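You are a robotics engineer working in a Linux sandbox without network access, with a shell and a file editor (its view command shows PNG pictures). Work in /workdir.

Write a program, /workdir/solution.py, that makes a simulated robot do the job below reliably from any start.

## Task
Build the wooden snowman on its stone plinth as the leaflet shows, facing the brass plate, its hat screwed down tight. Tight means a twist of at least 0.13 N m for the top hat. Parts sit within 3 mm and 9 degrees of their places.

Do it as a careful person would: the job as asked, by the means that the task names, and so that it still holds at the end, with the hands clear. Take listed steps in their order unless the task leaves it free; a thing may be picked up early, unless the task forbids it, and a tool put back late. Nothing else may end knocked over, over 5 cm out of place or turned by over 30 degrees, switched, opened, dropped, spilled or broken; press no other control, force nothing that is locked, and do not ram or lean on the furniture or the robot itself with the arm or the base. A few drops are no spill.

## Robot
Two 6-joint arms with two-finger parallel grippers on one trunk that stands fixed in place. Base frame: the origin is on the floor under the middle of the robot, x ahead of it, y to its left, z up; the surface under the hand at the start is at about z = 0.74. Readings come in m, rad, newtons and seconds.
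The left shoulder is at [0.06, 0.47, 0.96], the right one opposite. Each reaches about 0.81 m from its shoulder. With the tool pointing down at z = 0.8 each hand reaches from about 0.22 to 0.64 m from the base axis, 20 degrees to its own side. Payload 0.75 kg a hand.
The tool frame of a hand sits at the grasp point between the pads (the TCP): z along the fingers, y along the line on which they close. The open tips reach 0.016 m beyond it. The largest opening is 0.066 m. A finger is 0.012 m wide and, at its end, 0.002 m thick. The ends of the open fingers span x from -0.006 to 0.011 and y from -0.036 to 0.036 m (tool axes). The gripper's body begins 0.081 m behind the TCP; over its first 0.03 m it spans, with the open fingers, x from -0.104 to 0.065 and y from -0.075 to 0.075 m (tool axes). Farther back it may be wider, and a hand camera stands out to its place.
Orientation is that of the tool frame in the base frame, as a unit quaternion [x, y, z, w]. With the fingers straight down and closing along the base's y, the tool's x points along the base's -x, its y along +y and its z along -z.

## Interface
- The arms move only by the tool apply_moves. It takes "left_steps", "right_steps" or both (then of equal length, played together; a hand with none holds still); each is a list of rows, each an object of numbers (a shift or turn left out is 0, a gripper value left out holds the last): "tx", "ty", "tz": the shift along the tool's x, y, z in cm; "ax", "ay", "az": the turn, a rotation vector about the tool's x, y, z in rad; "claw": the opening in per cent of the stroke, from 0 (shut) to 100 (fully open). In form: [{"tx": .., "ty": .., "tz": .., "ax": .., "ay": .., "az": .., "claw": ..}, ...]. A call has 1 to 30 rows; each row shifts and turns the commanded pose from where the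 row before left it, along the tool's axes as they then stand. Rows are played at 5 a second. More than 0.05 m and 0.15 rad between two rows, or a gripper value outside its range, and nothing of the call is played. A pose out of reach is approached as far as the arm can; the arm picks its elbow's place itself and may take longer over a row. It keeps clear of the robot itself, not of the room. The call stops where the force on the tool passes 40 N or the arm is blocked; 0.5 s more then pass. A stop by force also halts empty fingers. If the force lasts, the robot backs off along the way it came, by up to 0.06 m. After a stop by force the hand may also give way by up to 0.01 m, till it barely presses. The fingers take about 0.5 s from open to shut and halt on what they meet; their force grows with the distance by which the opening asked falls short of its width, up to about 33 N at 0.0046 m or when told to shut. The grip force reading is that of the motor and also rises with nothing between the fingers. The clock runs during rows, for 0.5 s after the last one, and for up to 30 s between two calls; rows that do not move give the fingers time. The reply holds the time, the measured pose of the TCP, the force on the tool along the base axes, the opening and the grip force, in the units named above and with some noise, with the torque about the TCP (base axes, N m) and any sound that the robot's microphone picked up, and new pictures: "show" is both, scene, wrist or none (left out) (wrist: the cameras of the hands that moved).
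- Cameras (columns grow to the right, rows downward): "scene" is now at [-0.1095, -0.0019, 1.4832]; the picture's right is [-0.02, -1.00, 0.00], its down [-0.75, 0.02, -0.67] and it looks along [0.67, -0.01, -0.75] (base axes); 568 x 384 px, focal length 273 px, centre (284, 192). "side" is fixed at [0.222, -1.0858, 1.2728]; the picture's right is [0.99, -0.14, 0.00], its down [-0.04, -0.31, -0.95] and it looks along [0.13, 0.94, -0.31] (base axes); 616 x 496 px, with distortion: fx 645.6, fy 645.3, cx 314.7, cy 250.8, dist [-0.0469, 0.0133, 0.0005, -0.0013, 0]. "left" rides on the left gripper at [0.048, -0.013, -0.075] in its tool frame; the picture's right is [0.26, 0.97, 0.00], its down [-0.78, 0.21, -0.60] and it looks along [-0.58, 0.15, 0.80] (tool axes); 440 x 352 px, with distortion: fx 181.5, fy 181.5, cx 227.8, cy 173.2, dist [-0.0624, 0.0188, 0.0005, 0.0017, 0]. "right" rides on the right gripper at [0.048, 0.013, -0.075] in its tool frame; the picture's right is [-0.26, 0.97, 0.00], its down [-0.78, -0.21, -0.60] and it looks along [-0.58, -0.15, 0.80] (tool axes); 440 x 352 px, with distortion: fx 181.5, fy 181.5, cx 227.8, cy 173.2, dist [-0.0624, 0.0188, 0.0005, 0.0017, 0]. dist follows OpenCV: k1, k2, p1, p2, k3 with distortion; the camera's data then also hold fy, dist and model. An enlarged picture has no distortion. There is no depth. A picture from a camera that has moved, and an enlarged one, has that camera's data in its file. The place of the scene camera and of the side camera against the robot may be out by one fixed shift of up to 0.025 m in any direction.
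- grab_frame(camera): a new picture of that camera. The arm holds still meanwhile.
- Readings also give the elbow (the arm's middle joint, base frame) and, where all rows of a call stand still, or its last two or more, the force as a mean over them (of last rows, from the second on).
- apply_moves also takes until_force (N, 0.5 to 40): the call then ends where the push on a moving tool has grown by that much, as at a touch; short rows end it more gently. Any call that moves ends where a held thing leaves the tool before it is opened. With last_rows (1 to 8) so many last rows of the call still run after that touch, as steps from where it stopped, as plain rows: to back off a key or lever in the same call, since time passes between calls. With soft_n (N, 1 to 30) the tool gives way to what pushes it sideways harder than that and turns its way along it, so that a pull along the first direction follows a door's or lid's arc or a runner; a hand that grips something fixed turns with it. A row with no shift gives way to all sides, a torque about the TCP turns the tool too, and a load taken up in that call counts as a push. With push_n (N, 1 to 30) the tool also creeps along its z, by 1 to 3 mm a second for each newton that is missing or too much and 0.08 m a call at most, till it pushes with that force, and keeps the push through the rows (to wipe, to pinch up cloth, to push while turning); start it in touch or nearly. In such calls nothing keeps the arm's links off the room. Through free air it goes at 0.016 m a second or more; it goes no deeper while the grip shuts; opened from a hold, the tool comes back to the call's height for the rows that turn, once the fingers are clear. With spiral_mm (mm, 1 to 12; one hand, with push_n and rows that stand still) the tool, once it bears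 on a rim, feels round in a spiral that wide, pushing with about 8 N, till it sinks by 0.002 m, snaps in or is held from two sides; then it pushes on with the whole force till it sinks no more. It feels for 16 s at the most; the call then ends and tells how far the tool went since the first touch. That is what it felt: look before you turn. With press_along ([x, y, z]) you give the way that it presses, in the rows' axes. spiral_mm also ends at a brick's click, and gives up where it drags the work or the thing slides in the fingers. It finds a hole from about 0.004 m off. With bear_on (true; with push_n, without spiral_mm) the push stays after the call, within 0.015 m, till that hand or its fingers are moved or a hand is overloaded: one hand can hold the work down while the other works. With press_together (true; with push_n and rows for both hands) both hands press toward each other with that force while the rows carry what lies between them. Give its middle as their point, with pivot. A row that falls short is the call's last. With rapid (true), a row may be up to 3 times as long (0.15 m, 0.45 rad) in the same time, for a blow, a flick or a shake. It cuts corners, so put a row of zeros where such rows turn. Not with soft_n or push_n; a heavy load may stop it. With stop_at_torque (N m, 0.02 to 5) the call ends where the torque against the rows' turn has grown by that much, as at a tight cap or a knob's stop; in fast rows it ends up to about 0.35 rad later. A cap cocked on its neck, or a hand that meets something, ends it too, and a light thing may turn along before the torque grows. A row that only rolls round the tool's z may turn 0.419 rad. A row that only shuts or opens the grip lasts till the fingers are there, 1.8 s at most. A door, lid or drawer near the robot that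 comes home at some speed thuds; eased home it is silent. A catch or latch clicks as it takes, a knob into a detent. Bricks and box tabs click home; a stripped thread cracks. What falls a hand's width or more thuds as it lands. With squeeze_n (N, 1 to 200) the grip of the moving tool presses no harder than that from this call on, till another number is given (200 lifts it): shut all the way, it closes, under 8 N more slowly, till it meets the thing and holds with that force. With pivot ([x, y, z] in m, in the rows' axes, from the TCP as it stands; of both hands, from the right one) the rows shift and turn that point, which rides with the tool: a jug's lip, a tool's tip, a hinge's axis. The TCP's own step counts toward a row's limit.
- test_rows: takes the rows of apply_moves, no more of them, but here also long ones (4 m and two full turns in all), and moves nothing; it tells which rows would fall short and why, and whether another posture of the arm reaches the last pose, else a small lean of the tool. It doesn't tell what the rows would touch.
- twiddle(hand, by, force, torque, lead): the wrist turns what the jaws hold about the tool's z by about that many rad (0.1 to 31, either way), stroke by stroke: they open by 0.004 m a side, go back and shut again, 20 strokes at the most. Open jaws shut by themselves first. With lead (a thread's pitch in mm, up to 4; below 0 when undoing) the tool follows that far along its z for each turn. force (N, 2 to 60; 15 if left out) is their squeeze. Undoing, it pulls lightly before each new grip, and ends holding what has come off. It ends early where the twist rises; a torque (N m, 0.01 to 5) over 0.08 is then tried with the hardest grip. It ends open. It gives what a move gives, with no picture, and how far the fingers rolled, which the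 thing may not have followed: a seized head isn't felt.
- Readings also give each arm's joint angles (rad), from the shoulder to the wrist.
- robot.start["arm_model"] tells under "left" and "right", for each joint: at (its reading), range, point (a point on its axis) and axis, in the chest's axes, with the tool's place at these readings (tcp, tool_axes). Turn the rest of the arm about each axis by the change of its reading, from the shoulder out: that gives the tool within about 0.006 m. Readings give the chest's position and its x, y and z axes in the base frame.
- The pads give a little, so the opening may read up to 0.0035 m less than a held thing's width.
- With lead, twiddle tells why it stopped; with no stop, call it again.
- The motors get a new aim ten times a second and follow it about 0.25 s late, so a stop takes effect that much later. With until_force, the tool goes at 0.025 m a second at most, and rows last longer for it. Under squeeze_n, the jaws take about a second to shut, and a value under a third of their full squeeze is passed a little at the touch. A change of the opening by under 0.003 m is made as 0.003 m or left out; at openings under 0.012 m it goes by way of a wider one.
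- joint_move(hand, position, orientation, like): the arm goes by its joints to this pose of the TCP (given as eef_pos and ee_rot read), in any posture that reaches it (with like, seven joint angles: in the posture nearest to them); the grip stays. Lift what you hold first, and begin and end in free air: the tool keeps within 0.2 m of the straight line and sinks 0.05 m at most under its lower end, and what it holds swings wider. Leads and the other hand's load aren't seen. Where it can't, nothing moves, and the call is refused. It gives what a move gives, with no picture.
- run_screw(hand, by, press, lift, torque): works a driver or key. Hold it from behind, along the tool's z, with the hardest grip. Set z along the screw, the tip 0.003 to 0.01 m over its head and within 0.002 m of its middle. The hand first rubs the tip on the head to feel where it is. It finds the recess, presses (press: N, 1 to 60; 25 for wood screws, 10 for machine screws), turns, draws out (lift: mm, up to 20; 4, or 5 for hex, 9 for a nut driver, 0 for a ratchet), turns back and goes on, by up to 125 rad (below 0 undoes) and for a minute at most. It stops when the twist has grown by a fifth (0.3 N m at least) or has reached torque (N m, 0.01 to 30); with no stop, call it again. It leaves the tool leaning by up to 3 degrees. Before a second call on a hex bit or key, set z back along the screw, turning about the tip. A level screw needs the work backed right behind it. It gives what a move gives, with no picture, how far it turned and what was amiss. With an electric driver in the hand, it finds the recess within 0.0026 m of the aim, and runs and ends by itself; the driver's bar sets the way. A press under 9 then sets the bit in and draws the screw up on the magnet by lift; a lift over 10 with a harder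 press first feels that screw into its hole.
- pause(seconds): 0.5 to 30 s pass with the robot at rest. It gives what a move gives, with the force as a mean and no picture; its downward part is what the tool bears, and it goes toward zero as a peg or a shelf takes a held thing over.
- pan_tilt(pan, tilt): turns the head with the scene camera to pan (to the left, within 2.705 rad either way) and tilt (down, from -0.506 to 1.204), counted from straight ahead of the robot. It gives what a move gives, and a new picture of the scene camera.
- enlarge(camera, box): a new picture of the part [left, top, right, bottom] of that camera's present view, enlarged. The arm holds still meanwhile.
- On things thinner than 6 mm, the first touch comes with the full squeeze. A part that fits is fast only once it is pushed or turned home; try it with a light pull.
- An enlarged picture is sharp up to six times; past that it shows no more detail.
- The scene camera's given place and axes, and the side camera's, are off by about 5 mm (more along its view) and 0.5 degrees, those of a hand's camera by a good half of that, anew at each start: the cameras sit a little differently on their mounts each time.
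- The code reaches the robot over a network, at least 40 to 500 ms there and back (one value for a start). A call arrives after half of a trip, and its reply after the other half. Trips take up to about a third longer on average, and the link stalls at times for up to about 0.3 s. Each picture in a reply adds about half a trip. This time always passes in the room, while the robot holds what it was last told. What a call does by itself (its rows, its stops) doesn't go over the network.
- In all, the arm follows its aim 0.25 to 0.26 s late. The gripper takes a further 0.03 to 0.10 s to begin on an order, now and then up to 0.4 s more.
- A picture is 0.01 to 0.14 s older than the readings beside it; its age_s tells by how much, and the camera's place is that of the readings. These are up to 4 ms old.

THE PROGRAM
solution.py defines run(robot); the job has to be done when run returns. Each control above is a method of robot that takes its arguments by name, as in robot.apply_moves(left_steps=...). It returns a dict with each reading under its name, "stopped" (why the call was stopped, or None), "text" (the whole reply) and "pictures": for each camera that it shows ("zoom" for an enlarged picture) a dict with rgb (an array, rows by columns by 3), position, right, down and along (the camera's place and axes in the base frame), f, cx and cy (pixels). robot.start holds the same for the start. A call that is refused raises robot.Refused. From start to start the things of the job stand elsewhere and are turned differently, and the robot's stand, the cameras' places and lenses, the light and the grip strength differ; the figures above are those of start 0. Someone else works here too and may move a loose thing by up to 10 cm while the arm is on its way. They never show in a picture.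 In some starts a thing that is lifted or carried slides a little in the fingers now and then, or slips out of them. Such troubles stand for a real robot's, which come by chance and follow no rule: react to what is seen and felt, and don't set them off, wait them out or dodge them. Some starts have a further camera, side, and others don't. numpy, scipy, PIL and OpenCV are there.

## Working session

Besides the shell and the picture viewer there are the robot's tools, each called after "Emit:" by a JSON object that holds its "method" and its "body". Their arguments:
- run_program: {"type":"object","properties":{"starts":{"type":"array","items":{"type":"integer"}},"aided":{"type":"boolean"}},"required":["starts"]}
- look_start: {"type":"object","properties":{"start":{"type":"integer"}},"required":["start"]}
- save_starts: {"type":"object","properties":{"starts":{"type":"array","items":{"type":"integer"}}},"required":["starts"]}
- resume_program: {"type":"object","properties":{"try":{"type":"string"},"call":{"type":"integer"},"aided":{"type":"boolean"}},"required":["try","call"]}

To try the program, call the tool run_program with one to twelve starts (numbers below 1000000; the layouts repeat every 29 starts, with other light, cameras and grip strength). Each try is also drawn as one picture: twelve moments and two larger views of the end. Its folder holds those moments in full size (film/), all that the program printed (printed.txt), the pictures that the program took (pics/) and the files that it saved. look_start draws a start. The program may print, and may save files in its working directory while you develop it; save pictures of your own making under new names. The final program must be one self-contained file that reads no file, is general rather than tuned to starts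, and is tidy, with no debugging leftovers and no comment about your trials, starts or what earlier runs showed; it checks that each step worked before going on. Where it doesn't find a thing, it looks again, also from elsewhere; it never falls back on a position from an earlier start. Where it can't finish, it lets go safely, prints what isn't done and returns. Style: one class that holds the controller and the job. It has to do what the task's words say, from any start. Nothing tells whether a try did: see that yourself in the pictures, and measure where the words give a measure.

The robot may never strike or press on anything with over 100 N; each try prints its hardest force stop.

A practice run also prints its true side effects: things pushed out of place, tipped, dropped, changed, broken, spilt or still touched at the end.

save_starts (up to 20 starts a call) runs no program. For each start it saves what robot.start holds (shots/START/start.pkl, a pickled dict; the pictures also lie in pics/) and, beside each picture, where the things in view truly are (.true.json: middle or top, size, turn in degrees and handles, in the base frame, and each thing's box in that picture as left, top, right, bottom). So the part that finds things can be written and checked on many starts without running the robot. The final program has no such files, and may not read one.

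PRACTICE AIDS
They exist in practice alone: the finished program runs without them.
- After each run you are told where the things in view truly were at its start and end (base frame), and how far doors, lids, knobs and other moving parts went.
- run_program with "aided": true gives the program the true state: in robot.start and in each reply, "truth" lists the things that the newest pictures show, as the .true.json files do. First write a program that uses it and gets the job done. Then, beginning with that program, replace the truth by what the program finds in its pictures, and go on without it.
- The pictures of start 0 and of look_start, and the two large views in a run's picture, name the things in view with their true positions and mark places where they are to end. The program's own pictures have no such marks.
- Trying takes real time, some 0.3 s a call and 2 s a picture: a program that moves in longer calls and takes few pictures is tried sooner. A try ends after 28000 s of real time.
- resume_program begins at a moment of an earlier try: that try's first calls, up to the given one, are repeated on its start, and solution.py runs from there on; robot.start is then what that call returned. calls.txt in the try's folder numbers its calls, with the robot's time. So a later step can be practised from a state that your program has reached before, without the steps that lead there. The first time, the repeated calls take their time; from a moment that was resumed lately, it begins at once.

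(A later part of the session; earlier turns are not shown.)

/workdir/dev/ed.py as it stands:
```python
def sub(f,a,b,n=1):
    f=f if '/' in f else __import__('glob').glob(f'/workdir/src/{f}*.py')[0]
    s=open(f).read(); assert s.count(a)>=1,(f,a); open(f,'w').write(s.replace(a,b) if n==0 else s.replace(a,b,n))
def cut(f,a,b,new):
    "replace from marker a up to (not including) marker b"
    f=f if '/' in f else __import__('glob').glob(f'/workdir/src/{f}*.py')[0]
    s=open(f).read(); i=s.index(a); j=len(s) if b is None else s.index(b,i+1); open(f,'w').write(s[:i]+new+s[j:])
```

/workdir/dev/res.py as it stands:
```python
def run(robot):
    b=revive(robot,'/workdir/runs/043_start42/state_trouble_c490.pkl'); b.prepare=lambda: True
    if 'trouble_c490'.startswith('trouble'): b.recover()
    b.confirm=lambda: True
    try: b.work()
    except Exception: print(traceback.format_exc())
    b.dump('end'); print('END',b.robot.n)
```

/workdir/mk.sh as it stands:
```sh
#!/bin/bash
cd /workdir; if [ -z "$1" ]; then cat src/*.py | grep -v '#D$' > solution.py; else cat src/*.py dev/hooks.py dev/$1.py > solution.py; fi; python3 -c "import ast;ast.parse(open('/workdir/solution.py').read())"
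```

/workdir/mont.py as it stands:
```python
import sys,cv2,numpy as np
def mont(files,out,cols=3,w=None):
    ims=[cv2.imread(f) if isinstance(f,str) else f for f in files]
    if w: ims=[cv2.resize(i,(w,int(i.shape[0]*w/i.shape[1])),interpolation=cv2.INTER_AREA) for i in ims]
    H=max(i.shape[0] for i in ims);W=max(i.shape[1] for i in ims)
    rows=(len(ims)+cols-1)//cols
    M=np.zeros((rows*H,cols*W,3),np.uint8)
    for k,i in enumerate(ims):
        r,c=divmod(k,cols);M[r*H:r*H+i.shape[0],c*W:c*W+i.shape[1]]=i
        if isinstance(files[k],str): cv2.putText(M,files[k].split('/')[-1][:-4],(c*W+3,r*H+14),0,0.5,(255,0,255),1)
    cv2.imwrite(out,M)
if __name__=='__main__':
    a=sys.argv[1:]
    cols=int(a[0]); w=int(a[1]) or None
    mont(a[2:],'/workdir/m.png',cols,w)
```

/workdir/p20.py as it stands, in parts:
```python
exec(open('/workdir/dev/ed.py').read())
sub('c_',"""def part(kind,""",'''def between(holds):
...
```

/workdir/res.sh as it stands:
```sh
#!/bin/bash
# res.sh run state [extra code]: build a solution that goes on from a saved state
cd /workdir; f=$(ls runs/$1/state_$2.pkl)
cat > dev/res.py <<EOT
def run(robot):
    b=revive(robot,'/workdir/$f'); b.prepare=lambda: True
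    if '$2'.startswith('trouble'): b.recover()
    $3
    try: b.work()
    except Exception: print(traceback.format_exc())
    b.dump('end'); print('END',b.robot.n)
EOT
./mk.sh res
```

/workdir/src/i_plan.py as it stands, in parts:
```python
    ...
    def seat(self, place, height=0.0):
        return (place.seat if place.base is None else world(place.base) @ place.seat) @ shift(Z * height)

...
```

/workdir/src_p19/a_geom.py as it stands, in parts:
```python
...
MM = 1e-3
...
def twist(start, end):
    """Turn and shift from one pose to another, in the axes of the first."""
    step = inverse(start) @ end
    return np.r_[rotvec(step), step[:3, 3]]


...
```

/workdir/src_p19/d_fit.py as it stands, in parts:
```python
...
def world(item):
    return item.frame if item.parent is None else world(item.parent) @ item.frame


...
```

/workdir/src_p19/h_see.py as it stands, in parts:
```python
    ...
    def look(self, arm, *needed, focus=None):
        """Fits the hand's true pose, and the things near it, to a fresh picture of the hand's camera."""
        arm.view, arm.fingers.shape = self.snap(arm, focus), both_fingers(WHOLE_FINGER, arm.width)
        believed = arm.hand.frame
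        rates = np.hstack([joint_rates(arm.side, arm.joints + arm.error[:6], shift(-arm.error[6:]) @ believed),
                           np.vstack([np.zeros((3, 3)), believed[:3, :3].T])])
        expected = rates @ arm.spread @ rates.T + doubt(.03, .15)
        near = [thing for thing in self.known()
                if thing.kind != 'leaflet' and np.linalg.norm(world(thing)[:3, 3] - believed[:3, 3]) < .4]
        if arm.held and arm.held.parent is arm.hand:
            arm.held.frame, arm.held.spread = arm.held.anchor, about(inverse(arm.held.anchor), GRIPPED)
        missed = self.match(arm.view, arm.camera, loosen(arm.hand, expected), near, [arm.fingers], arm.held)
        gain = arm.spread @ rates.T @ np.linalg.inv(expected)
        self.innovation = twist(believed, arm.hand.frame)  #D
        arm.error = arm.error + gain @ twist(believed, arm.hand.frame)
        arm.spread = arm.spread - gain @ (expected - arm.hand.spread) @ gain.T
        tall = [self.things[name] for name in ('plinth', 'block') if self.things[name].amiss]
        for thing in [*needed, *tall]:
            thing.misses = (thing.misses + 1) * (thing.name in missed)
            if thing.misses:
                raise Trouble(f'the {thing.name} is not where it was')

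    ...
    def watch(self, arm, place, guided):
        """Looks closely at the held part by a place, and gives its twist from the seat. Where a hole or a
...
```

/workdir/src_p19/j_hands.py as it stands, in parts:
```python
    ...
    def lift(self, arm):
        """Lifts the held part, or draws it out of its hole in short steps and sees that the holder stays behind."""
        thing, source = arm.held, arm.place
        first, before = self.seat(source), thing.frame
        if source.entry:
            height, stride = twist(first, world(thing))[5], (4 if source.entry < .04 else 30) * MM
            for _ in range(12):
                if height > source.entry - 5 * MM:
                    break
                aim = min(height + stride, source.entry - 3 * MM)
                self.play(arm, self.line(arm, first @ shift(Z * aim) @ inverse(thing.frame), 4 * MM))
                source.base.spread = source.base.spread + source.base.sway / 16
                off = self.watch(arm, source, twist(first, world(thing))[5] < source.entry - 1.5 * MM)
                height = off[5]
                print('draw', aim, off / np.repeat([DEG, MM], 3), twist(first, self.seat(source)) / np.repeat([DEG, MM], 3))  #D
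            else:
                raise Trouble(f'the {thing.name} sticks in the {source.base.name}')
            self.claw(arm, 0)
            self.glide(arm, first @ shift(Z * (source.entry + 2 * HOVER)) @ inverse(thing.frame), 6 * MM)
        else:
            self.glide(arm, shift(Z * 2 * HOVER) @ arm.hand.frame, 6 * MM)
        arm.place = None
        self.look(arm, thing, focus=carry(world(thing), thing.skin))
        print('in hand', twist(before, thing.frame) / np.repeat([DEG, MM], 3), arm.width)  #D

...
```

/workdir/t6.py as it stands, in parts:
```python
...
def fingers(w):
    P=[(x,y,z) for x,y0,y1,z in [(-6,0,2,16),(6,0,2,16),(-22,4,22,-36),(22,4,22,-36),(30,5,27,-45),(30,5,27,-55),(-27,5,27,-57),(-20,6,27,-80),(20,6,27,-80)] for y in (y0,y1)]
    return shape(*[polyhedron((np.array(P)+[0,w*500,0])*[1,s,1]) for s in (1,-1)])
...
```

View /workdir/m.png

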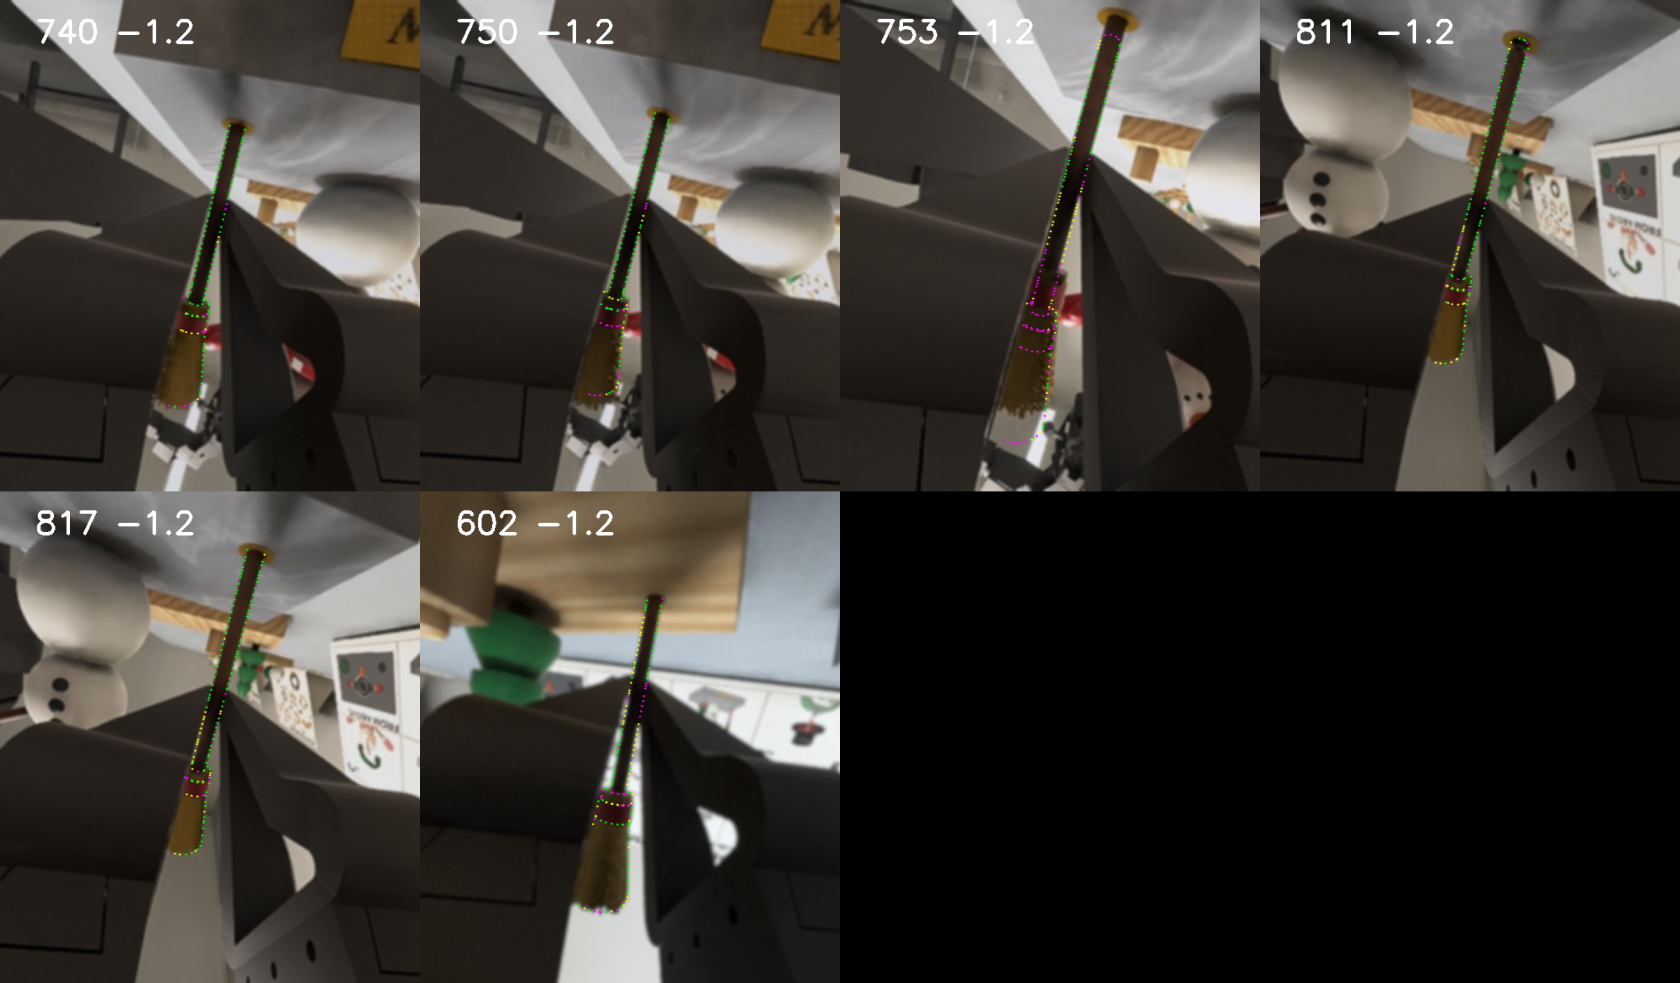

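```bash
cd /workdir && cat > p21.py <<'EOF'
exec(open('/workdir/dev/ed.py').read())
sub('h_see',"""        believed = arm.hand.frame
""","""        believed, slim = arm.hand.frame, arm.held and arm.held.bed and arm.width < 8 * MM
        arm.fingers.margin = (-.5 if slim else 1.5) * MM
""")
sub('h_see','''to a fresh picture of the hand's camera."""''','''to a fresh picture of the hand's camera.
        How deep a held stick is in its hole shows only at its other end, through the narrow gap between the fingers."""''')
sub('j_',"""            height, stride = twist(first, world(thing))[5], (4 if source.entry < .04 else 30) * MM
""","""            height, stride, lag = twist(first, world(thing))[5], (4 if source.entry < .04 else 30) * MM, 0.0
""")
sub('j_',"aim = min(height + stride, source.entry - 3 * MM)","aim = min(height + stride, source.entry - 3 * MM) + lag")
sub('j_',"""                off = self.watch(arm, source, twist(first, world(thing))[5] < source.entry - 1.5 * MM)
                height = off[5]
""","""                off = self.watch(arm, source, twist(first, world(thing))[5] < source.entry - 1.5 * MM)
                height, lag = off[5], np.clip((aim - off[5]) * .7, 0, 4 * MM)
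""")
sub('j_',"        first, before = self.seat(source), thing.frame\n","        first = self.seat(source)\n        before = thing.frame  #D\n")
EOF
python3 p21.py && ./res.sh 043_start40 trouble_c642 "" && sed -n '640,646p' runs/043_start40/calls.txt
```

```text
640 1057.8 s apply_moves
641 1058.7 s apply_moves
642 1058.8 s enlarge
643 1067.0 s apply_moves
644 1067.9 s apply_moves
645 1068.8 s joint_move
646 1070.0 s pan_tilt
```

Emit:
{"method": "resume_program", "body": {"try": "043_start40", "call": 642}}

```text
start 40: the program ran to its end; ended at 2855 s after 935 calls; force stops 1, the hardest at 40 N; side effects: none; picture: runs/046_start40/film.png
truly, at the start (base frame, m): stone plinth middle [0.429, 0.042, 0.834], turned -96.0 degrees; large snowball middle [0.445, 0.217, 0.766], turned 98.0 degrees; buttoned snowball middle [0.353, 0.224, 0.762], turned 76.0 degrees; snowman head middle [0.586, 0.227, 0.758], turned -113.0 degrees; scarf ring middle [0.464, 0.317, 0.744], turned -92.0 degrees; earmuff band middle [0.447, -0.157, 0.783], turned -81.0 degrees; carrot nose middle [0.312, -0.144, 0.788], turned -80.0 degrees; mitten arm middle [0.391, -0.131, 0.784], turned -81.0 degrees; mitten arm middle [0.402, -0.2, 0.784], turned -81.0 degrees; toy broom middle [0.492, -0.115, 0.806], turned -80.0 degrees; tall fir tree middle [0.506, -0.183, 0.798], turned -81.0 degrees; top hat middle [0.553, -0.013, 0.756], turned -111.0 degrees; trimmings block middle [0.421, -0.161, 0.771], turned -81.0 degrees
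truly, at the end (base frame, m): stone plinth middle [0.429, 0.042, 0.834], turned -96.0 degrees; large snowball middle [0.443, 0.04, 0.798], turned 85.0 degrees; buttoned snowball middle [0.443, 0.041, 0.845], turned -97.0 degrees; snowman head middle [0.443, 0.041, 0.894], turned -97.0 degrees; scarf ring middle [0.443, 0.041, 0.871], turned -7.0 degrees; earmuff band middle [0.443, 0.041, 0.9], turned -97.0 degrees; carrot nose middle [0.412, 0.044, 0.899], turned -100.0 degrees; mitten arm middle [0.448, 0.079, 0.866], turned -83.0 degrees; mitten arm middle [0.439, 0.002, 0.866], turned -91.0 degrees; toy broom middle [0.4, 0.112, 0.814], turned -122.0 degrees; tall fir tree middle [0.388, -0.022, 0.806], turned -50.0 degrees; top hat middle [0.443, 0.04, 0.932], turned -97.0 degrees; big white pom-pom middle [0.58, -0.507, 0.778], turned -90.0 degrees; big green pom-pom middle [0.58, -0.573, 0.778], turned -90.0 degrees
```

```bash
cd /workdir && grep -v "^  \[\|joints off\|refind\|twist\|^steer\|^draw\|^approach\|^take off\|^width" runs/046_start40/log.txt | cut -c1-130 | awk '!/MISFIT (large|butt|scarf|head|nose|earm)/' | head -190
```

```text
  REPLY 643 apply_moves left joints allow a turn about the tool's z of: [2.967, -2.967]
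  REPLY 645 joint_move 
  REPLY 647 enlarge 4.00 times; it has an f, cx and cy of its own
===== large ball c 658 t 0
===== buttoned ball c 658 t 0
===== scarf c 658 t 0
===== head c 658 t 0
===== nose c 658 t 0
===== left arm c 658 t 0
MISFIT left arm [ 0.02  3.37  1.64 -0.53 -0.32  1.07]
===== right arm c 658 t 0
MISFIT right arm [-1.54 -3.09 -2.92  0.84  0.03  0.8 ]
  REPLY 660 apply_moves right joints allow a turn about the tool's z of: [2.967, -2.967]
inspect left arm [-0.07 -0.08  0.75  0.08 -0.19  0.22] 1.1495030675110378
inspect right arm [ 0.31 -0.18 -4.58 -0.07 -0.29  0.03] 1.1001316717291518
MISFIT left arm [-0.12  3.23  2.51 -0.56 -0.35  1.04]
MISFIT right arm [-1.14 -3.38 -7.51  0.75 -0.07  0.81]
===== right arm c 669 t 0
MISFIT right arm [-1.14 -3.38 -7.51  0.75 -0.07  0.81]
left [ 0.31 -2.87  0.69  0.35 -0.03 -0.05]
MISFIT right arm [-0.94 -2.78  0.85  0.8   0.19  0.11]
inspect left arm [ 0.44  0.15  2.68  0.16 -0.24  0.18] 1.0174880615845967
inspect right arm [ 0.36 -0.61  7.96 -0.09 -0.18  0.42] 0.9827335506388019
MISFIT left arm [ 0.73  3.18  5.18 -0.58 -0.26  0.95]
MISFIT right arm [-1.05 -3.22  8.64  0.7   0.22  0.49]
===== left arm c 709 t 0
MISFIT left arm [ 0.73  3.18  5.18 -0.58 -0.26  0.95]
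left [-0.33  3.16  0.45 -0.33  0.01  0.81]
MISFIT left arm [-0.18  3.27 -0.35 -0.68  0.14  1.06]
===== right arm c 725 t 0
MISFIT right arm [ 0.35 -3.24  9.34  0.7   0.1   0.59]
left [ 0.11 -3.01  0.58  0.36  0.01  0.31]
MISFIT right arm [-0.7  -2.92 -0.14  0.74  0.3   0.53]
inspect left arm [-0.05  0.02 -0.41  0.3  -0.05  0.56] 1.0650150811260086
inspect right arm [ 0.15 -0.18  0.84 -0.13 -0.36  0.32] 0.9910476019609742
MISFIT left arm [ 0.39  3.23 -1.1  -0.67 -0.01  1.  ]
MISFIT right arm [-0.54 -3.09  0.78  0.7   0.27  0.66]
===== earmuffs c 758 t 0
===== hat c 758 t 0
inspect hat [0.   0.   0.01 0.1  0.1  0.  ] 4.188595729870306
PLAN hat 16.070306151539405 left 44.00000000000001 0.0315
in hand [ 0.64  0.36  0.02 -0.25  0.67  0.43] 0.03
PLACE 0 9 0.3773119754778011
  REPLY 772 apply_moves left joints allow a turn about the tool's z of: [2.618, -3.316] | stops so far: 1, the hardest at 40 N | s
Starting afresh: the left arm was stopped: stopped in row 6 (left hand): the force on the tool passed its limit at 40 N (the readi

  REPLY 773 apply_moves left joints allow a turn about the tool's z of: [2.967, -2.967] | stops so far: 1, the hardest at 40 N
  REPLY 774 joint_move stops so far: 1, the hardest at 40 N
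PLACE 0 9 0.3773516293989066
left [ 0.42  0.24 -0.23 -0.05 -0.1   4.36]
MISFIT hat [ 0.42  0.24 -0.   -0.05 -0.1   0.  ]
STROKE 4.095974967141928 left 19.999999999999993 1.5707963267948966
hat [ 0.42  0.32 -0.   -0.03 -0.12  3.85]
hat [ 0.38  0.36 -0.   -0.02 -0.16  3.48]
hat [ 0.35  0.34 -0.   -0.02 -0.19  3.26]
hat [ 0.31  0.36 -0.   -0.01 -0.19  2.96]
hat [ 0.26  0.34 -0.   -0.   -0.22  2.73]
hat [ 0.21  0.28 -0.   -0.   -0.24  2.5 ]
hat [ 0.16  0.22 -0.    0.03 -0.24  2.21]
hat [ 0.13  0.2  -0.    0.04 -0.25  1.94]
hat [ 0.12  0.13 -0.    0.04 -0.25  1.78]
hat [ 0.13  0.15 -0.    0.05 -0.26  1.53]
hat [ 0.12  0.16 -0.    0.05 -0.27  1.29]
hat [ 0.13  0.17 -0.    0.04 -0.27  1.03]
hat [ 0.14  0.16 -0.    0.04 -0.26  0.86]
hat [ 0.1   0.17 -0.    0.04 -0.27  0.59]
hat [ 0.12  0.16  0.    0.05 -0.27  0.38]
hat [ 0.07  0.15  0.    0.05 -0.28  0.18]
hat [ 0.07  0.19  0.    0.05 -0.27 -0.07]
hat [ 0.14  0.15  0.    0.03 -0.3  -0.22]
   rise 0.2503019132004236
hat [ 0.18  0.1   0.   -0.03 -0.32 -0.06]
MISFIT hat [ 0.18  0.1   0.   -0.03 -0.32 -0.06]
===== broom c 979 t 0
  REPLY 982 apply_moves right joints allow a turn about the tool's z of: [2.967, -2.967] | stops so far: 1, the hardest at 40 N
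inspect broom [ 0.32  0.02 -0.01 -0.19 -0.01 -0.07] 6.843379552855503
PLAN broom 0.6578043046180225 right 59.99999999999999 0.0058
in hand [-0.31  0.05 -0.01 -0.   -0.4  -0.15] 0.0047
PLACE 0 23 0.6341163408382358
TIP 5.7
TIP 0.2
MEND [-5.82]
TIP 0.4
MEND [-5.82 -7.26]
TIP 0.4
MEND [-5.82 -7.26 -7.18]
TIP 0.4
MEND [-5.82 -7.26 -7.18 -7.41]
TIP 0.4
MEND [-5.82 -7.26 -7.18 -7.41 -7.24]
TIP 0.4
MEND [-5.82 -7.26 -7.18 -7.41 -7.24 -7.64]
TIP 0.4
MEND [-5.82 -7.26 -7.18 -7.41 -7.24 -7.64 -7.14]
TIP 0.8
MEND [-5.82 -7.26 -7.18 -7.41 -7.24 -7.64 -7.14 -7.58]
TIP 0.9
MEND [-5.82 -7.26 -7.18 -7.41 -7.24 -7.64 -7.14 -7.58 -6.58]
TIP 0.9
MEND [-5.82 -7.26 -7.18 -7.41 -7.24 -7.64 -7.14 -7.58 -6.58 -5.48]
TIP 0.4
MEND [-5.82 -7.26 -7.18 -7.41 -7.24 -7.64 -7.14 -7.58 -6.58 -5.48 -4.71]
TIP 0.4
MEND [-5.82 -7.26 -7.18 -7.41 -7.24 -7.64 -7.14 -7.58 -6.58 -5.48 -4.71 -3.21]
Starting afresh: the broom does not go in.

PLACE 1 2 5.984808818669375
TIP 0.8
left [-6.25 -1.04  0.45 -0.23  0.   -0.09]
inspect broom [-0.31 -0.25  0.    0.19 -0.05  0.18] 6.159859096447026
PLAN broom 0.6452687878304846 right 59.99999999999999 0.0058
in hand [-0.44 -0.56 -0.33 -0.29  0.32  0.51] 0.0047
PLACE 0 23 0.5796563360350565
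TIP 0.7
left [ 0.2   0.05 -0.15  0.01  0.    0.72]
MISFIT broom [ 0.2   0.05 -0.    0.01  0.    0.72]
===== tree c 1264 t 0
inspect tree [0.   0.02 0.18 1.04 0.24 0.  ] 4.181448894328969
PLAN tree 0.18893035920479923 right 40.000000000000014 0.0324
in hand [ 0.14 -0.02 -0.52  0.48  0.07 -0.25] 0.0305
PLACE 0 3 0.16753580016322303
Starting afresh: the tree is not where it was.

PLACE 0 3 0.1677783947853921
left [-0.    0.12  0.3  -0.01  0.01  1.18]
MISFIT tree [-0.    0.12  0.   -0.01  0.01  1.18]
inspect left arm [ 0.3  -0.18  8.37  0.12 -0.09  0.12] 1.1136996184217398
inspect right arm [-0.41 -0.04 10.85 -0.15 -0.01  0.07] 0.963583539079779
MISFIT left arm [ 0.7   3.77  9.32 -0.69  0.11  1.12]
MISFIT right arm [-1.63 -3.61 11.77  0.86  0.58  0.84]
===== left arm c 1342 t 0
MISFIT left arm [ 0.7   3.77  9.32 -0.69  0.11  1.12]
left [-0.82  3.6   2.34 -0.25  0.04  1.42]
MISFIT left arm [-0.18  3.69  0.62 -0.6   0.17  1.75]
===== right arm c 1359 t 0
MISFIT right arm [-1.2  -3.61 12.63  0.85  0.4   0.79]
left [ 0.31 -3.   -0.76  0.34  0.01  0.17]
MISFIT right arm [-0.29 -2.91 -2.65  0.73  0.42  0.38]
inspect left arm [-1.15 -0.17  1.79  0.16  0.11 -0.01] 1.1624186072658413
inspect right arm [-0.51 -0.29 -2.72 -0.12 -0.13  0.31] 0.941773624281387
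MISFIT left arm [-0.56  3.47  1.97 -0.62  0.27  1.24]
MISFIT right arm [-0.17 -3.2  -4.87  0.64  0.39  0.56]
===== right arm c 1391 t 0
MISFIT right arm [-0.17 -3.2  -4.87  0.64  0.39  0.56]
left [ 1.47 -2.54  3.05  0.41 -0.16 -0.57]
MISFIT right arm [-1.55 -2.35  1.15  0.65  0.64 -0.19]
inspect left arm [-3.08  0.08  4.36  0.18  0.46  0.38] 1.0990359778730803
inspect right arm [-0.2  -0.83  7.53 -0.12 -0.11  0.64] 0.9347939907120157
MISFIT left arm [-0.77  3.37  4.86 -0.7   0.14  1.12]
MISFIT right arm [-1.45 -3.13  9.    0.54  0.65  0.33]
===== left arm c 1427 t 0
MISFIT left arm [-0.77  3.37  4.86 -0.7   0.14  1.12]
left [-1.53  3.76  1.98 -0.19  0.06  1.61]
MISFIT left arm [ 0.3   3.82 -0.99 -0.5   0.02  1.78]
===== right arm c 1450 t 0
MISFIT right arm [-0.66 -3.11  9.92  0.64  0.57  0.23]
left [ 0.82 -2.6   3.58  0.31 -0.07 -0.61]
MISFIT right arm [-2.18 -2.31  0.94  0.66  0.82 -0.24]
inspect left arm [-2.09 -0.6   1.09  0.26  0.33 -0.12] 1.1761902603338676
inspect right arm [-1.1  -0.64  7.74 -0.16 -0.    0.64] 0.9222131260235608
MISFIT left arm [-0.16  3.31 -0.77 -0.66  0.06  0.99]
MISFIT right arm [-2.31 -3.    9.45  0.5   0.8   0.25]
===== right arm c 1490 t 0
MISFIT right arm [-2.31 -3.    9.45  0.5   0.8   0.25]
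Starting afresh: the right arm is not where it was.

MISFIT right arm [-5.31 -2.81 -2.21  0.66  1.24 -0.71]
inspect left arm [-3.78 -0.04  2.33  0.18  0.61  0.37] 1.2559445957640127
inspect right arm [ 3.27 -0.76  0.36 -0.19 -0.41  4.26] 1.2981573477544897
MISFIT left arm [-1.91  3.39  0.88 -0.71  0.26  1.02]
MISFIT right arm [-1.52 -3.58 -1.32  0.38  0.89  3.25]
===== right arm c 1538 t 0
MISFIT right arm [-1.52 -3.58 -1.32  0.38  0.89  3.25]
Starting afresh: the right arm is not where it was.

MISFIT right arm [-5.79 -2.91 -1.18  0.61  1.51  1.04]
===== large ball c 1577 t 0
===== buttoned ball c 1577 t 0
===== scarf c 1577 t 0
===== head c 1577 t 0
===== nose c 1577 t 0
===== left arm c 1577 t 0
MISFIT left arm [ 0.41  3.24 -0.33 -0.82 -0.24  0.9 ]
===== right arm c 1577 t 0
MISFIT right arm [-5.79 -2.91 -1.18  0.61  1.51  1.04]
===== earmuffs c 1577 t 0
===== hat c 1577 t 0
MISFIT hat [ 0.01  0.36 -0.   -0.92 -0.48  0.74]
===== tree c 1577 t 0
MISFIT tree [ 0.11 -0.02 -0.    0.04  0.08  1.25]
```

```bash
cd /workdir && grep -h TRIAL runs/04[012]*/log.txt | cut -c1-190; for d in runs/043_start38 runs/043_start42 runs/043_start40; do echo $d; grep -e "MISFIT left arm" -e "MISFIT right arm" -e "===== \(left\|right\|hat\|tree\)" $d/log.txt | awk '{printf "%s; ", $0}' | sed 's/MISFIT //g; s/  */ /g' | cut -c1-1500; echo; done
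```

```text
TRIAL failed the right arm is not where it was
TRIAL left arm 0 0 False 1 est 2 true 7.0 -> gripped 9.0 closing [-0.3  1.  -0. ] held 3.0 open 2.0 off 2.0 +30s 2.0
TRIAL failed the right arm is not where it was
TRIAL left arm 0 0 False 1 est -0 true 2.0 -> gripped 4.0 closing [-0.3  1.   0. ] held 6.0 open 6.0 off 6.0 +30s 6.0
TRIAL right arm 0 3 False 1 est -13 true -24.0 -> gripped -25.0 closing [ 0.7 -0.7 -0. ] held -5.0 open -8.0 off -8.0 +30s -8.0
TRIAL left arm 0 3 False 1 est 1 true 6.0 -> gripped 5.0 closing [-0.3  1.  -0. ] held 2.0 open 1.0 off 1.0 +30s 1.0
TRIAL right arm 0 3 False 1 est -5 true -11.0 -> gripped -11.0 closing [ 0.7 -0.7 -0. ] held -5.0 open -8.0 off -8.0 +30s -8.0
TRIAL left arm 0 3 False 1 est -1 true -1.0 -> gripped 2.0 closing [-0.3  1.   0. ] held 1.0 open 1.0 off 1.0 +30s 1.0
TRIAL right arm 0 5 False 1 est -5 true -14.0 -> gripped -13.0 closing [ 0.7 -0.7 -0. ] held -5.0 open -6.0 off -6.0 +30s -6.0
TRIAL left arm 0 5 False 1 est -0 true 0.0 -> gripped -1.0 closing [-0.9  0.5  0. ] held 5.0 open 5.0 off 5.0 +30s 5.0
TRIAL right arm 8 3 False 1 est -2 true -8.0 -> gripped -8.0 closing [ 0.5 -0.9  0. ] held 12.0 open 16.0 off 17.0 +30s 17.0
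TRIAL left arm 8 3 False 1 est 3 true 7.0 -> gripped 8.0 closing [-0.3  1.  -0. ] held 21.0 open 23.0 off 24.0 +30s 24.0
TRIAL right arm -8 3 False 1 est 11 true 23.0 -> gripped 22.0 closing [ 0.5 -0.9  0. ] held -22.0 open -23.0 off -24.0 +30s -24.0
TRIAL left arm -8 3 False 1 est 12 true 24.0 -> gripped 25.0 closing [-0.5  0.9 -0. ] held -17.0 open -19.0 off -19.0 +30s -19.0
TRIAL right arm 20 3 False 1 est -10 true -24.0 -> gripped -25.0 closing [ 0.7 -0.7  0. ] held 33.0 open 32.0 off 31.0 +30s 31.0
TRIAL left arm 20 3 False 1 est -12 true -25.0 -> gripped -26.0 closing [-0.5  0.9  0. ] held 34.0 open 33.0 off 32.0 +30s 32.0
TRIAL right arm 0 3 True 7 est 13 true 25.0 -> gripped 17.0 closing [ 0.5 -0.9  0. ] held -9.0 open -13.0 off -14.0 +30s -14.0
TRIAL left arm 0 3 True 7 est 12 true 26.0 -> gripped 27.0 closing [-0.2  1.   0. ] held 7.0 open -3.0 off -3.0 +30s -3.0
runs/043_start38
===== left arm c 279 t ; left arm [-0.15 3.35 -0.66 -0.81 0.26 0.87]; ===== right arm c 332 t ; right arm [ 1.19 -2.66 1.9 0.75 -0.18 0.11]; left arm [ 0.8 3.27 -6.17 -0.58 0.05 0.98]; right arm [ 1.27 -3.17 2.62 0.72 -0.15 0.29]; ===== left arm c 390 t ; left arm [ 0.8 3.27 -6.17 -0.58 0.05 0.98]; left arm [-0.94 2.94 0.65 -0.73 0.18 1.02]; left arm [-1.44 3.11 -2.16 -0.67 0.23 0.9 ]; right arm [ 1.94 -3.19 3.38 0.63 -0.31 0.4 ]; ===== hat c 456 t ; ===== tree c 632 t ; left arm [ -0.97 3.39 -11.36 -0.48 0.02 0.83]; right arm [ 0.97 -3.59 11.56 0.54 -0.21 0.53]; ===== left arm c 690 t ; left arm [ -0.97 3.39 -11.36 -0.48 0.02 0.83]; left arm [-0.36 3.56 2.86 -0.42 0.04 1.41]; ===== right arm c 709 t ; right arm [ 0.93 -3.64 11.53 0.61 -0.2 0.44]; right arm [-0.03 -3.15 -0.96 0.64 0.04 0.86]; left arm [-0.47 3.34 4.04 -0.43 0.15 1.1 ]; right arm [ 0.02 -3.29 -0.75 0.58 -0. 0.77]; =====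 left arm c 743 t ; left arm [-0.47 3.34 4.04 -0.43 0.15 1.1 ]; left arm [-0.85 3.65 3.82 -0.38 0.06 1.89]; left arm [-1.59 3.38 2.9 -0.41 0.16 1.28]; right arm [ 0.15 -3.36 -2. 0.61 -0.07 0.83]; ===== left arm c 774 t ; left arm [-1.59 3.38 2.9 -0.41 0.16 1.28]; ===== right arm c 774 t ; right arm [ 0.15 -3.36 -2. 0.61 -0.07 0.83]; ===== hat c 774 t ; ===== tree c 774 t ; left arm [-1.59 3.38 2.9 -0.41 0.16 1.28]; right arm [ 0.15 -3.36 -2. 0.61 -0.07 0.83]; left arm [-1.59 3.38 2.9 -0.41 0.16 1.28]; right arm [ 0.15 -3.36 -2. 0.61 -0.07 0.83]; 

runs/043_start42
===== left arm c 283 t ; left arm [ 0.7 2.92 0.82 -0.6 -0.25 0.9 ]; ===== right arm c 330 t ; right arm [ 0.91 -3.31 0.46 0.62 -0.02 0.77]; left arm [-0.84 3.02 0.48 -0.69 0.22 0.9 ]; right arm [ 0.69 -3.17 1.14 0.72 -0.05 0.75]; left arm [ 0.02 2.57 -0.23 -0.77 0.03 1.21]; right arm [-0.21 -3.93 0.91 0.73 0.14 0.77]; left arm [ 0.02 2.57 -0.23 -0.77 0.03 1.21]; right arm [-0.21 -3.93 0.91 0.73 0.14 0.77]; 

runs/043_start40
===== left arm c 419 t ; left arm [ 0.92 3.14 0.19 -0.64 -0.44 1.13]; ===== right arm c 512 t ; right arm [-1.65 -3.21 -2.46 0.78 -0.03 0.9 ]; left arm [-0.06 3.28 2.15 -0.55 -0.33 1.08]; right arm [-1.47 -3.19 -2.89 0.83 -0.01 0.79]; ===== hat c 616 t ; left arm [ 0.02 3.37 1.64 -0.53 -0.32 1.07]; right arm [-1.54 -3.09 -2.92 0.84 0.03 0.8 ]; left arm [ 0.02 3.37 1.64 -0.53 -0.32 1.07]; right arm [-1.54 -3.09 -2.92 0.84 0.03 0.8 ]; 
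```

```bash
cd /workdir && n=$(grep -n "===== right arm c 1450" runs/046_start40/log.txt | cut -d: -f1); tail -n +$n runs/046_start40/log.txt | grep -v "joints off" | sed -e 's/block:[0-9/.]* //; s/largeb:[0-9/.]* //; s/\(scarf\|nose\|earmuf\|tree\|broom\|hat\|head\):[0-9/.]* //g' | cut -c1-150 | head -75
```

```text
===== right arm c 1450 t 0
MISFIT right arm [-0.66 -3.11  9.92  0.64  0.57  0.23]
  [545 c1457] plinth:25/1.00 button:61/0.79 righta:48/0.79 [ 0.01  0.01 -0.01 -0.04  0.18 -0.09]
approach [ 0.12 -0.08  0.16 -0.7   3.6  -0.94]
  [546 c1459] plinth:21/1.00 button:69/0.80 righta:57/0.75 [ 0.09  0.11  0.02 -0.44 -1.64  0.33]
  [547 c1461] plinth:21/1.00 button:74/0.76 righta:71/0.86 [-0.07  0.09  0.03  0.08  0.23 -0.  ]
  [548 c1463] plinth:17/1.00 button:84/0.77 righta:69/0.87 [ 0.01 -0.    0.01 -0.19 -0.01 -0.04]
take off 2 [-0.04  0.06  0.17] [-0.17 -0.18 -0.01]
width 0.0138 0.014
      refind right arm 53.8 57.6 [-0.55  0.38  0.11 -0.36 -0.41] True
  [549 c1467] button:147/0.82 righta:121/0.78 [ 0.01  0.02  0.01  0.06  0.09 -0.03]
steer -1.0 [-1.47  0.58  0.2   0.11 -0.26  0.34] [0. 0.] -3.1
  [550 c1469] button:150/0.93 righta:127/0.66 [ 0.    0.02 -0.01 -0.21 -0.02 -0.12]
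steer -1.0 [ 0.09  0.34  0.1   0.02 -0.01  1.94] [0. 0.] -4.1
      refind hat 3.3 3.8 [-0.03  0.08 -0.03 -0.02 -3.31] False
  [551 c1471] button:150/0.94 righta:122/0.74 [ 0.01 -0.03  0.02 -0.11 -0.    0.15]
steer -1.0 [-0.19  0.15  0.21  0.01  0.    1.67] [0. 0.] -6.1
      refind right arm 47.4 53.5 [-0.75  1.88  0.01 -0.03 -1.44] False
  [552 c1473] button:151/0.91 righta:114/0.71 [-0.02  0.01 -0.02  0.23  0.01 -0.07]
steer -1.0 [-2.66  1.79 -0.07 -0.02  0.19  0.96] [0. 0.] -6.0
      refind right arm -21.4 80.7 [ 2.35  0.72  0.08 -0.21  1.23] False
      refind hat -2.1 13.3 [-0.24  0.06 -0.09  0.04  3.45] False
  [553 c1476] button:141/0.89 righta:149/0.81 [ 0.03 -0.01  0.02 -0.19 -0.12 -0.04]
      refind right arm -20.9 81.2 [ 2.36  0.79  0.06 -0.16  1.19] True
      refind hat -1.8 12.6 [-0.24  0.04 -0.1   0.05  3.43] False
  [554 c1476] button:139/0.90 righta:146/0.82 [ 0.03 -0.01  0.02 -0.19 -0.12 -0.04]
left [ 0.82 -2.6   3.58  0.31 -0.07 -0.61]
MISFIT right arm [-2.18 -2.31  0.94  0.66  0.82 -0.24]
  [555 c1483] plinth:101/0.88 button:39/0.90 leftar:18/0.78 [ 0.05  0.02  0.03  0.   -0.06  0.24]
  [556 c1484] plinth:85/1.00 button:103/0.79 leftar:53/1.00 [ 0.04 -0.15  0.11  0.22 -1.44 -0.36]
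inspect left arm [-2.09 -0.6   1.09  0.26  0.33 -0.12] 1.1761902603338676
  [557 c1489] plinth:113/0.91 button:37/0.89 righta:18/0.89 [ 0.06  0.05  0.02 -0.37  0.25 -0.01]
  [558 c1490] plinth:54/0.87 button:100/0.87 righta:60/1.00 [ 0.22  0.19 -0.14 -1.22  0.35  0.44]
inspect right arm [-1.1  -0.64  7.74 -0.16 -0.    0.64] 0.9222131260235608
MISFIT left arm [-0.16  3.31 -0.77 -0.66  0.06  0.99]
MISFIT right arm [-2.31 -3.    9.45  0.5   0.8   0.25]
===== right arm c 1490 t 0
MISFIT right arm [-2.31 -3.    9.45  0.5   0.8   0.25]
  [559 c1493] plinth:23/0.96 button:56/0.77 righta:46/0.83 [-0.02 -0.05  0.04 -0.   -0.17 -0.02]
approach [-0.17 -0.08  0.19  1.31  1.52  0.21]
  [560 c1495] plinth:20/1.00 button:69/0.75 righta:63/0.86 [ 0.01  0.07  0.04 -0.7  -0.85 -0.51]
  [561 c1497] plinth:19/1.00 button:80/0.84 righta:70/0.89 [ 0.03  0.06  0.03 -0.03 -0.02  0.22]
take off 1 [-0.01  0.3   0.1 ] [ 0.06  0.56 -0.17]
width 0.0135 0.014
  [562 c1501] button:144/0.87 righta:111/0.80 [-0.    0.    0.04 -0.17 -0.08  0.16]
steer -1.0 [-0.15  0.07  0.1   0.01 -0.01  0.44] [0. 0.] -2.8
  [563 c1503] button:156/0.91 righta:116/0.77 [-0.01  0.02 -0.01 -0.13 -0.12 -0.01]
steer -1.0 [-0.01  0.09 -0.13  0.    0.01  0.67] [0. 0.] -4.3
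      refind right arm 57.7 58.5 [ 0.16  0.27 -0.04  0.17 -0.18] True
  [564 c1505] button:151/0.90 righta:117/0.77 [-0.03  0.04  0.03 -0.22 -0.12  0.27]
steer -1.0 [ 0.23  0.39 -0.03 -0.04  0.19  0.56] [0. 0.] -5.1
  [565 c1507] button:149/0.93 righta:122/0.74 [ 0.02 -0.03 -0.02  0.15  0.18 -0.07]
steer -1.0 [ 0.05 -0.03  0.   -0.01  0.03  0.67] [0. 0.] -6.1
  [566 c1510] button:141/0.94 righta:139/0.19 [ 0.02 -0.02 -0.01  0.06 -0.09  0.08]
  [567 c1510] button:148/0.93 [ 0.02 -0.02 -0.01  0.06 -0.09  0.08]
Starting afresh: the right arm is not where it was.

  [568 c1526] leafle:212/0.86 plinth:340/0.91 [-0.01  0.02  0.03 -0.2   0.    0.1 ]
MISFIT right arm [-5.31 -2.81 -2.21  0.66  1.24 -0.71]
      refind left arm -3.7 9.3 [-2.89 -0.3  -0.07  0.38  0.04] False
  [569 c1530] plinth:104/0.91 button:33/0.79 leftar:19/0.84 [-0.01  0.02  0.03 -0.2   0.    0.1 ]
  [570 c1531] plinth:87/1.00 button:103/0.86 leftar:63/0.97 [-0.16  0.02 -0.1   0.24  0.25  0.13]
inspect left arm [-3.78 -0.04  2.33  0.18  0.61  0.37] 1.2559445957640127
  [571 c1537] plinth:87/0.90 button:36/0.78 righta:29/0.55 [ 0.07  0.05  0.02 -0.38  0.26  0.01]
      refind right arm -18.9 54.9 [ 3.08 -0.8  -0.07 -0.32  6.07] True
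  [572 c1538] plinth:29/0.90 button:110/0.81 righta:101/0.84 [ 0.14  0.19  0.04 -1.13 -0.35 -1.04]
inspect right arm [ 3.27 -0.76  0.36 -0.19 -0.41  4.26] 1.2981573477544897
MISFIT left arm [-1.91  3.39  0.88 -0.71  0.26  1.02]
MISFIT right arm [-1.52 -3.58 -1.32  0.38  0.89  3.25]
===== right arm c 1538 t 0
MISFIT right arm [-1.52 -3.58 -1.32  0.38  0.89  3.25]
  [573 c1542] plinth:13/0.85 button:55/0.76 righta:49/0.73 [-0.04  0.06 -0.07 -0.35 -0.12 -0.04]
approach [-0.62 -0.2  -0.19  1.04 -0.33 -0.56]
  [574 c1544] plinth:11/0.91 button:70/0.77 righta:62/0.60 [ 0.13  0.08  0.03 -0.99  0.51 -0.39]
  [575 c1546] button:68/0.82 righta:73/0.67 [ 0.02  0.03  0.06 -0.   -0.01  0.26]
```

```bash
cd /workdir && python3 mont.py 4 450 runs/046_start40/ov/{548,549,552,554,558,561,562,565,566,571,572,556}.jpg
```

```text
(no output)
```

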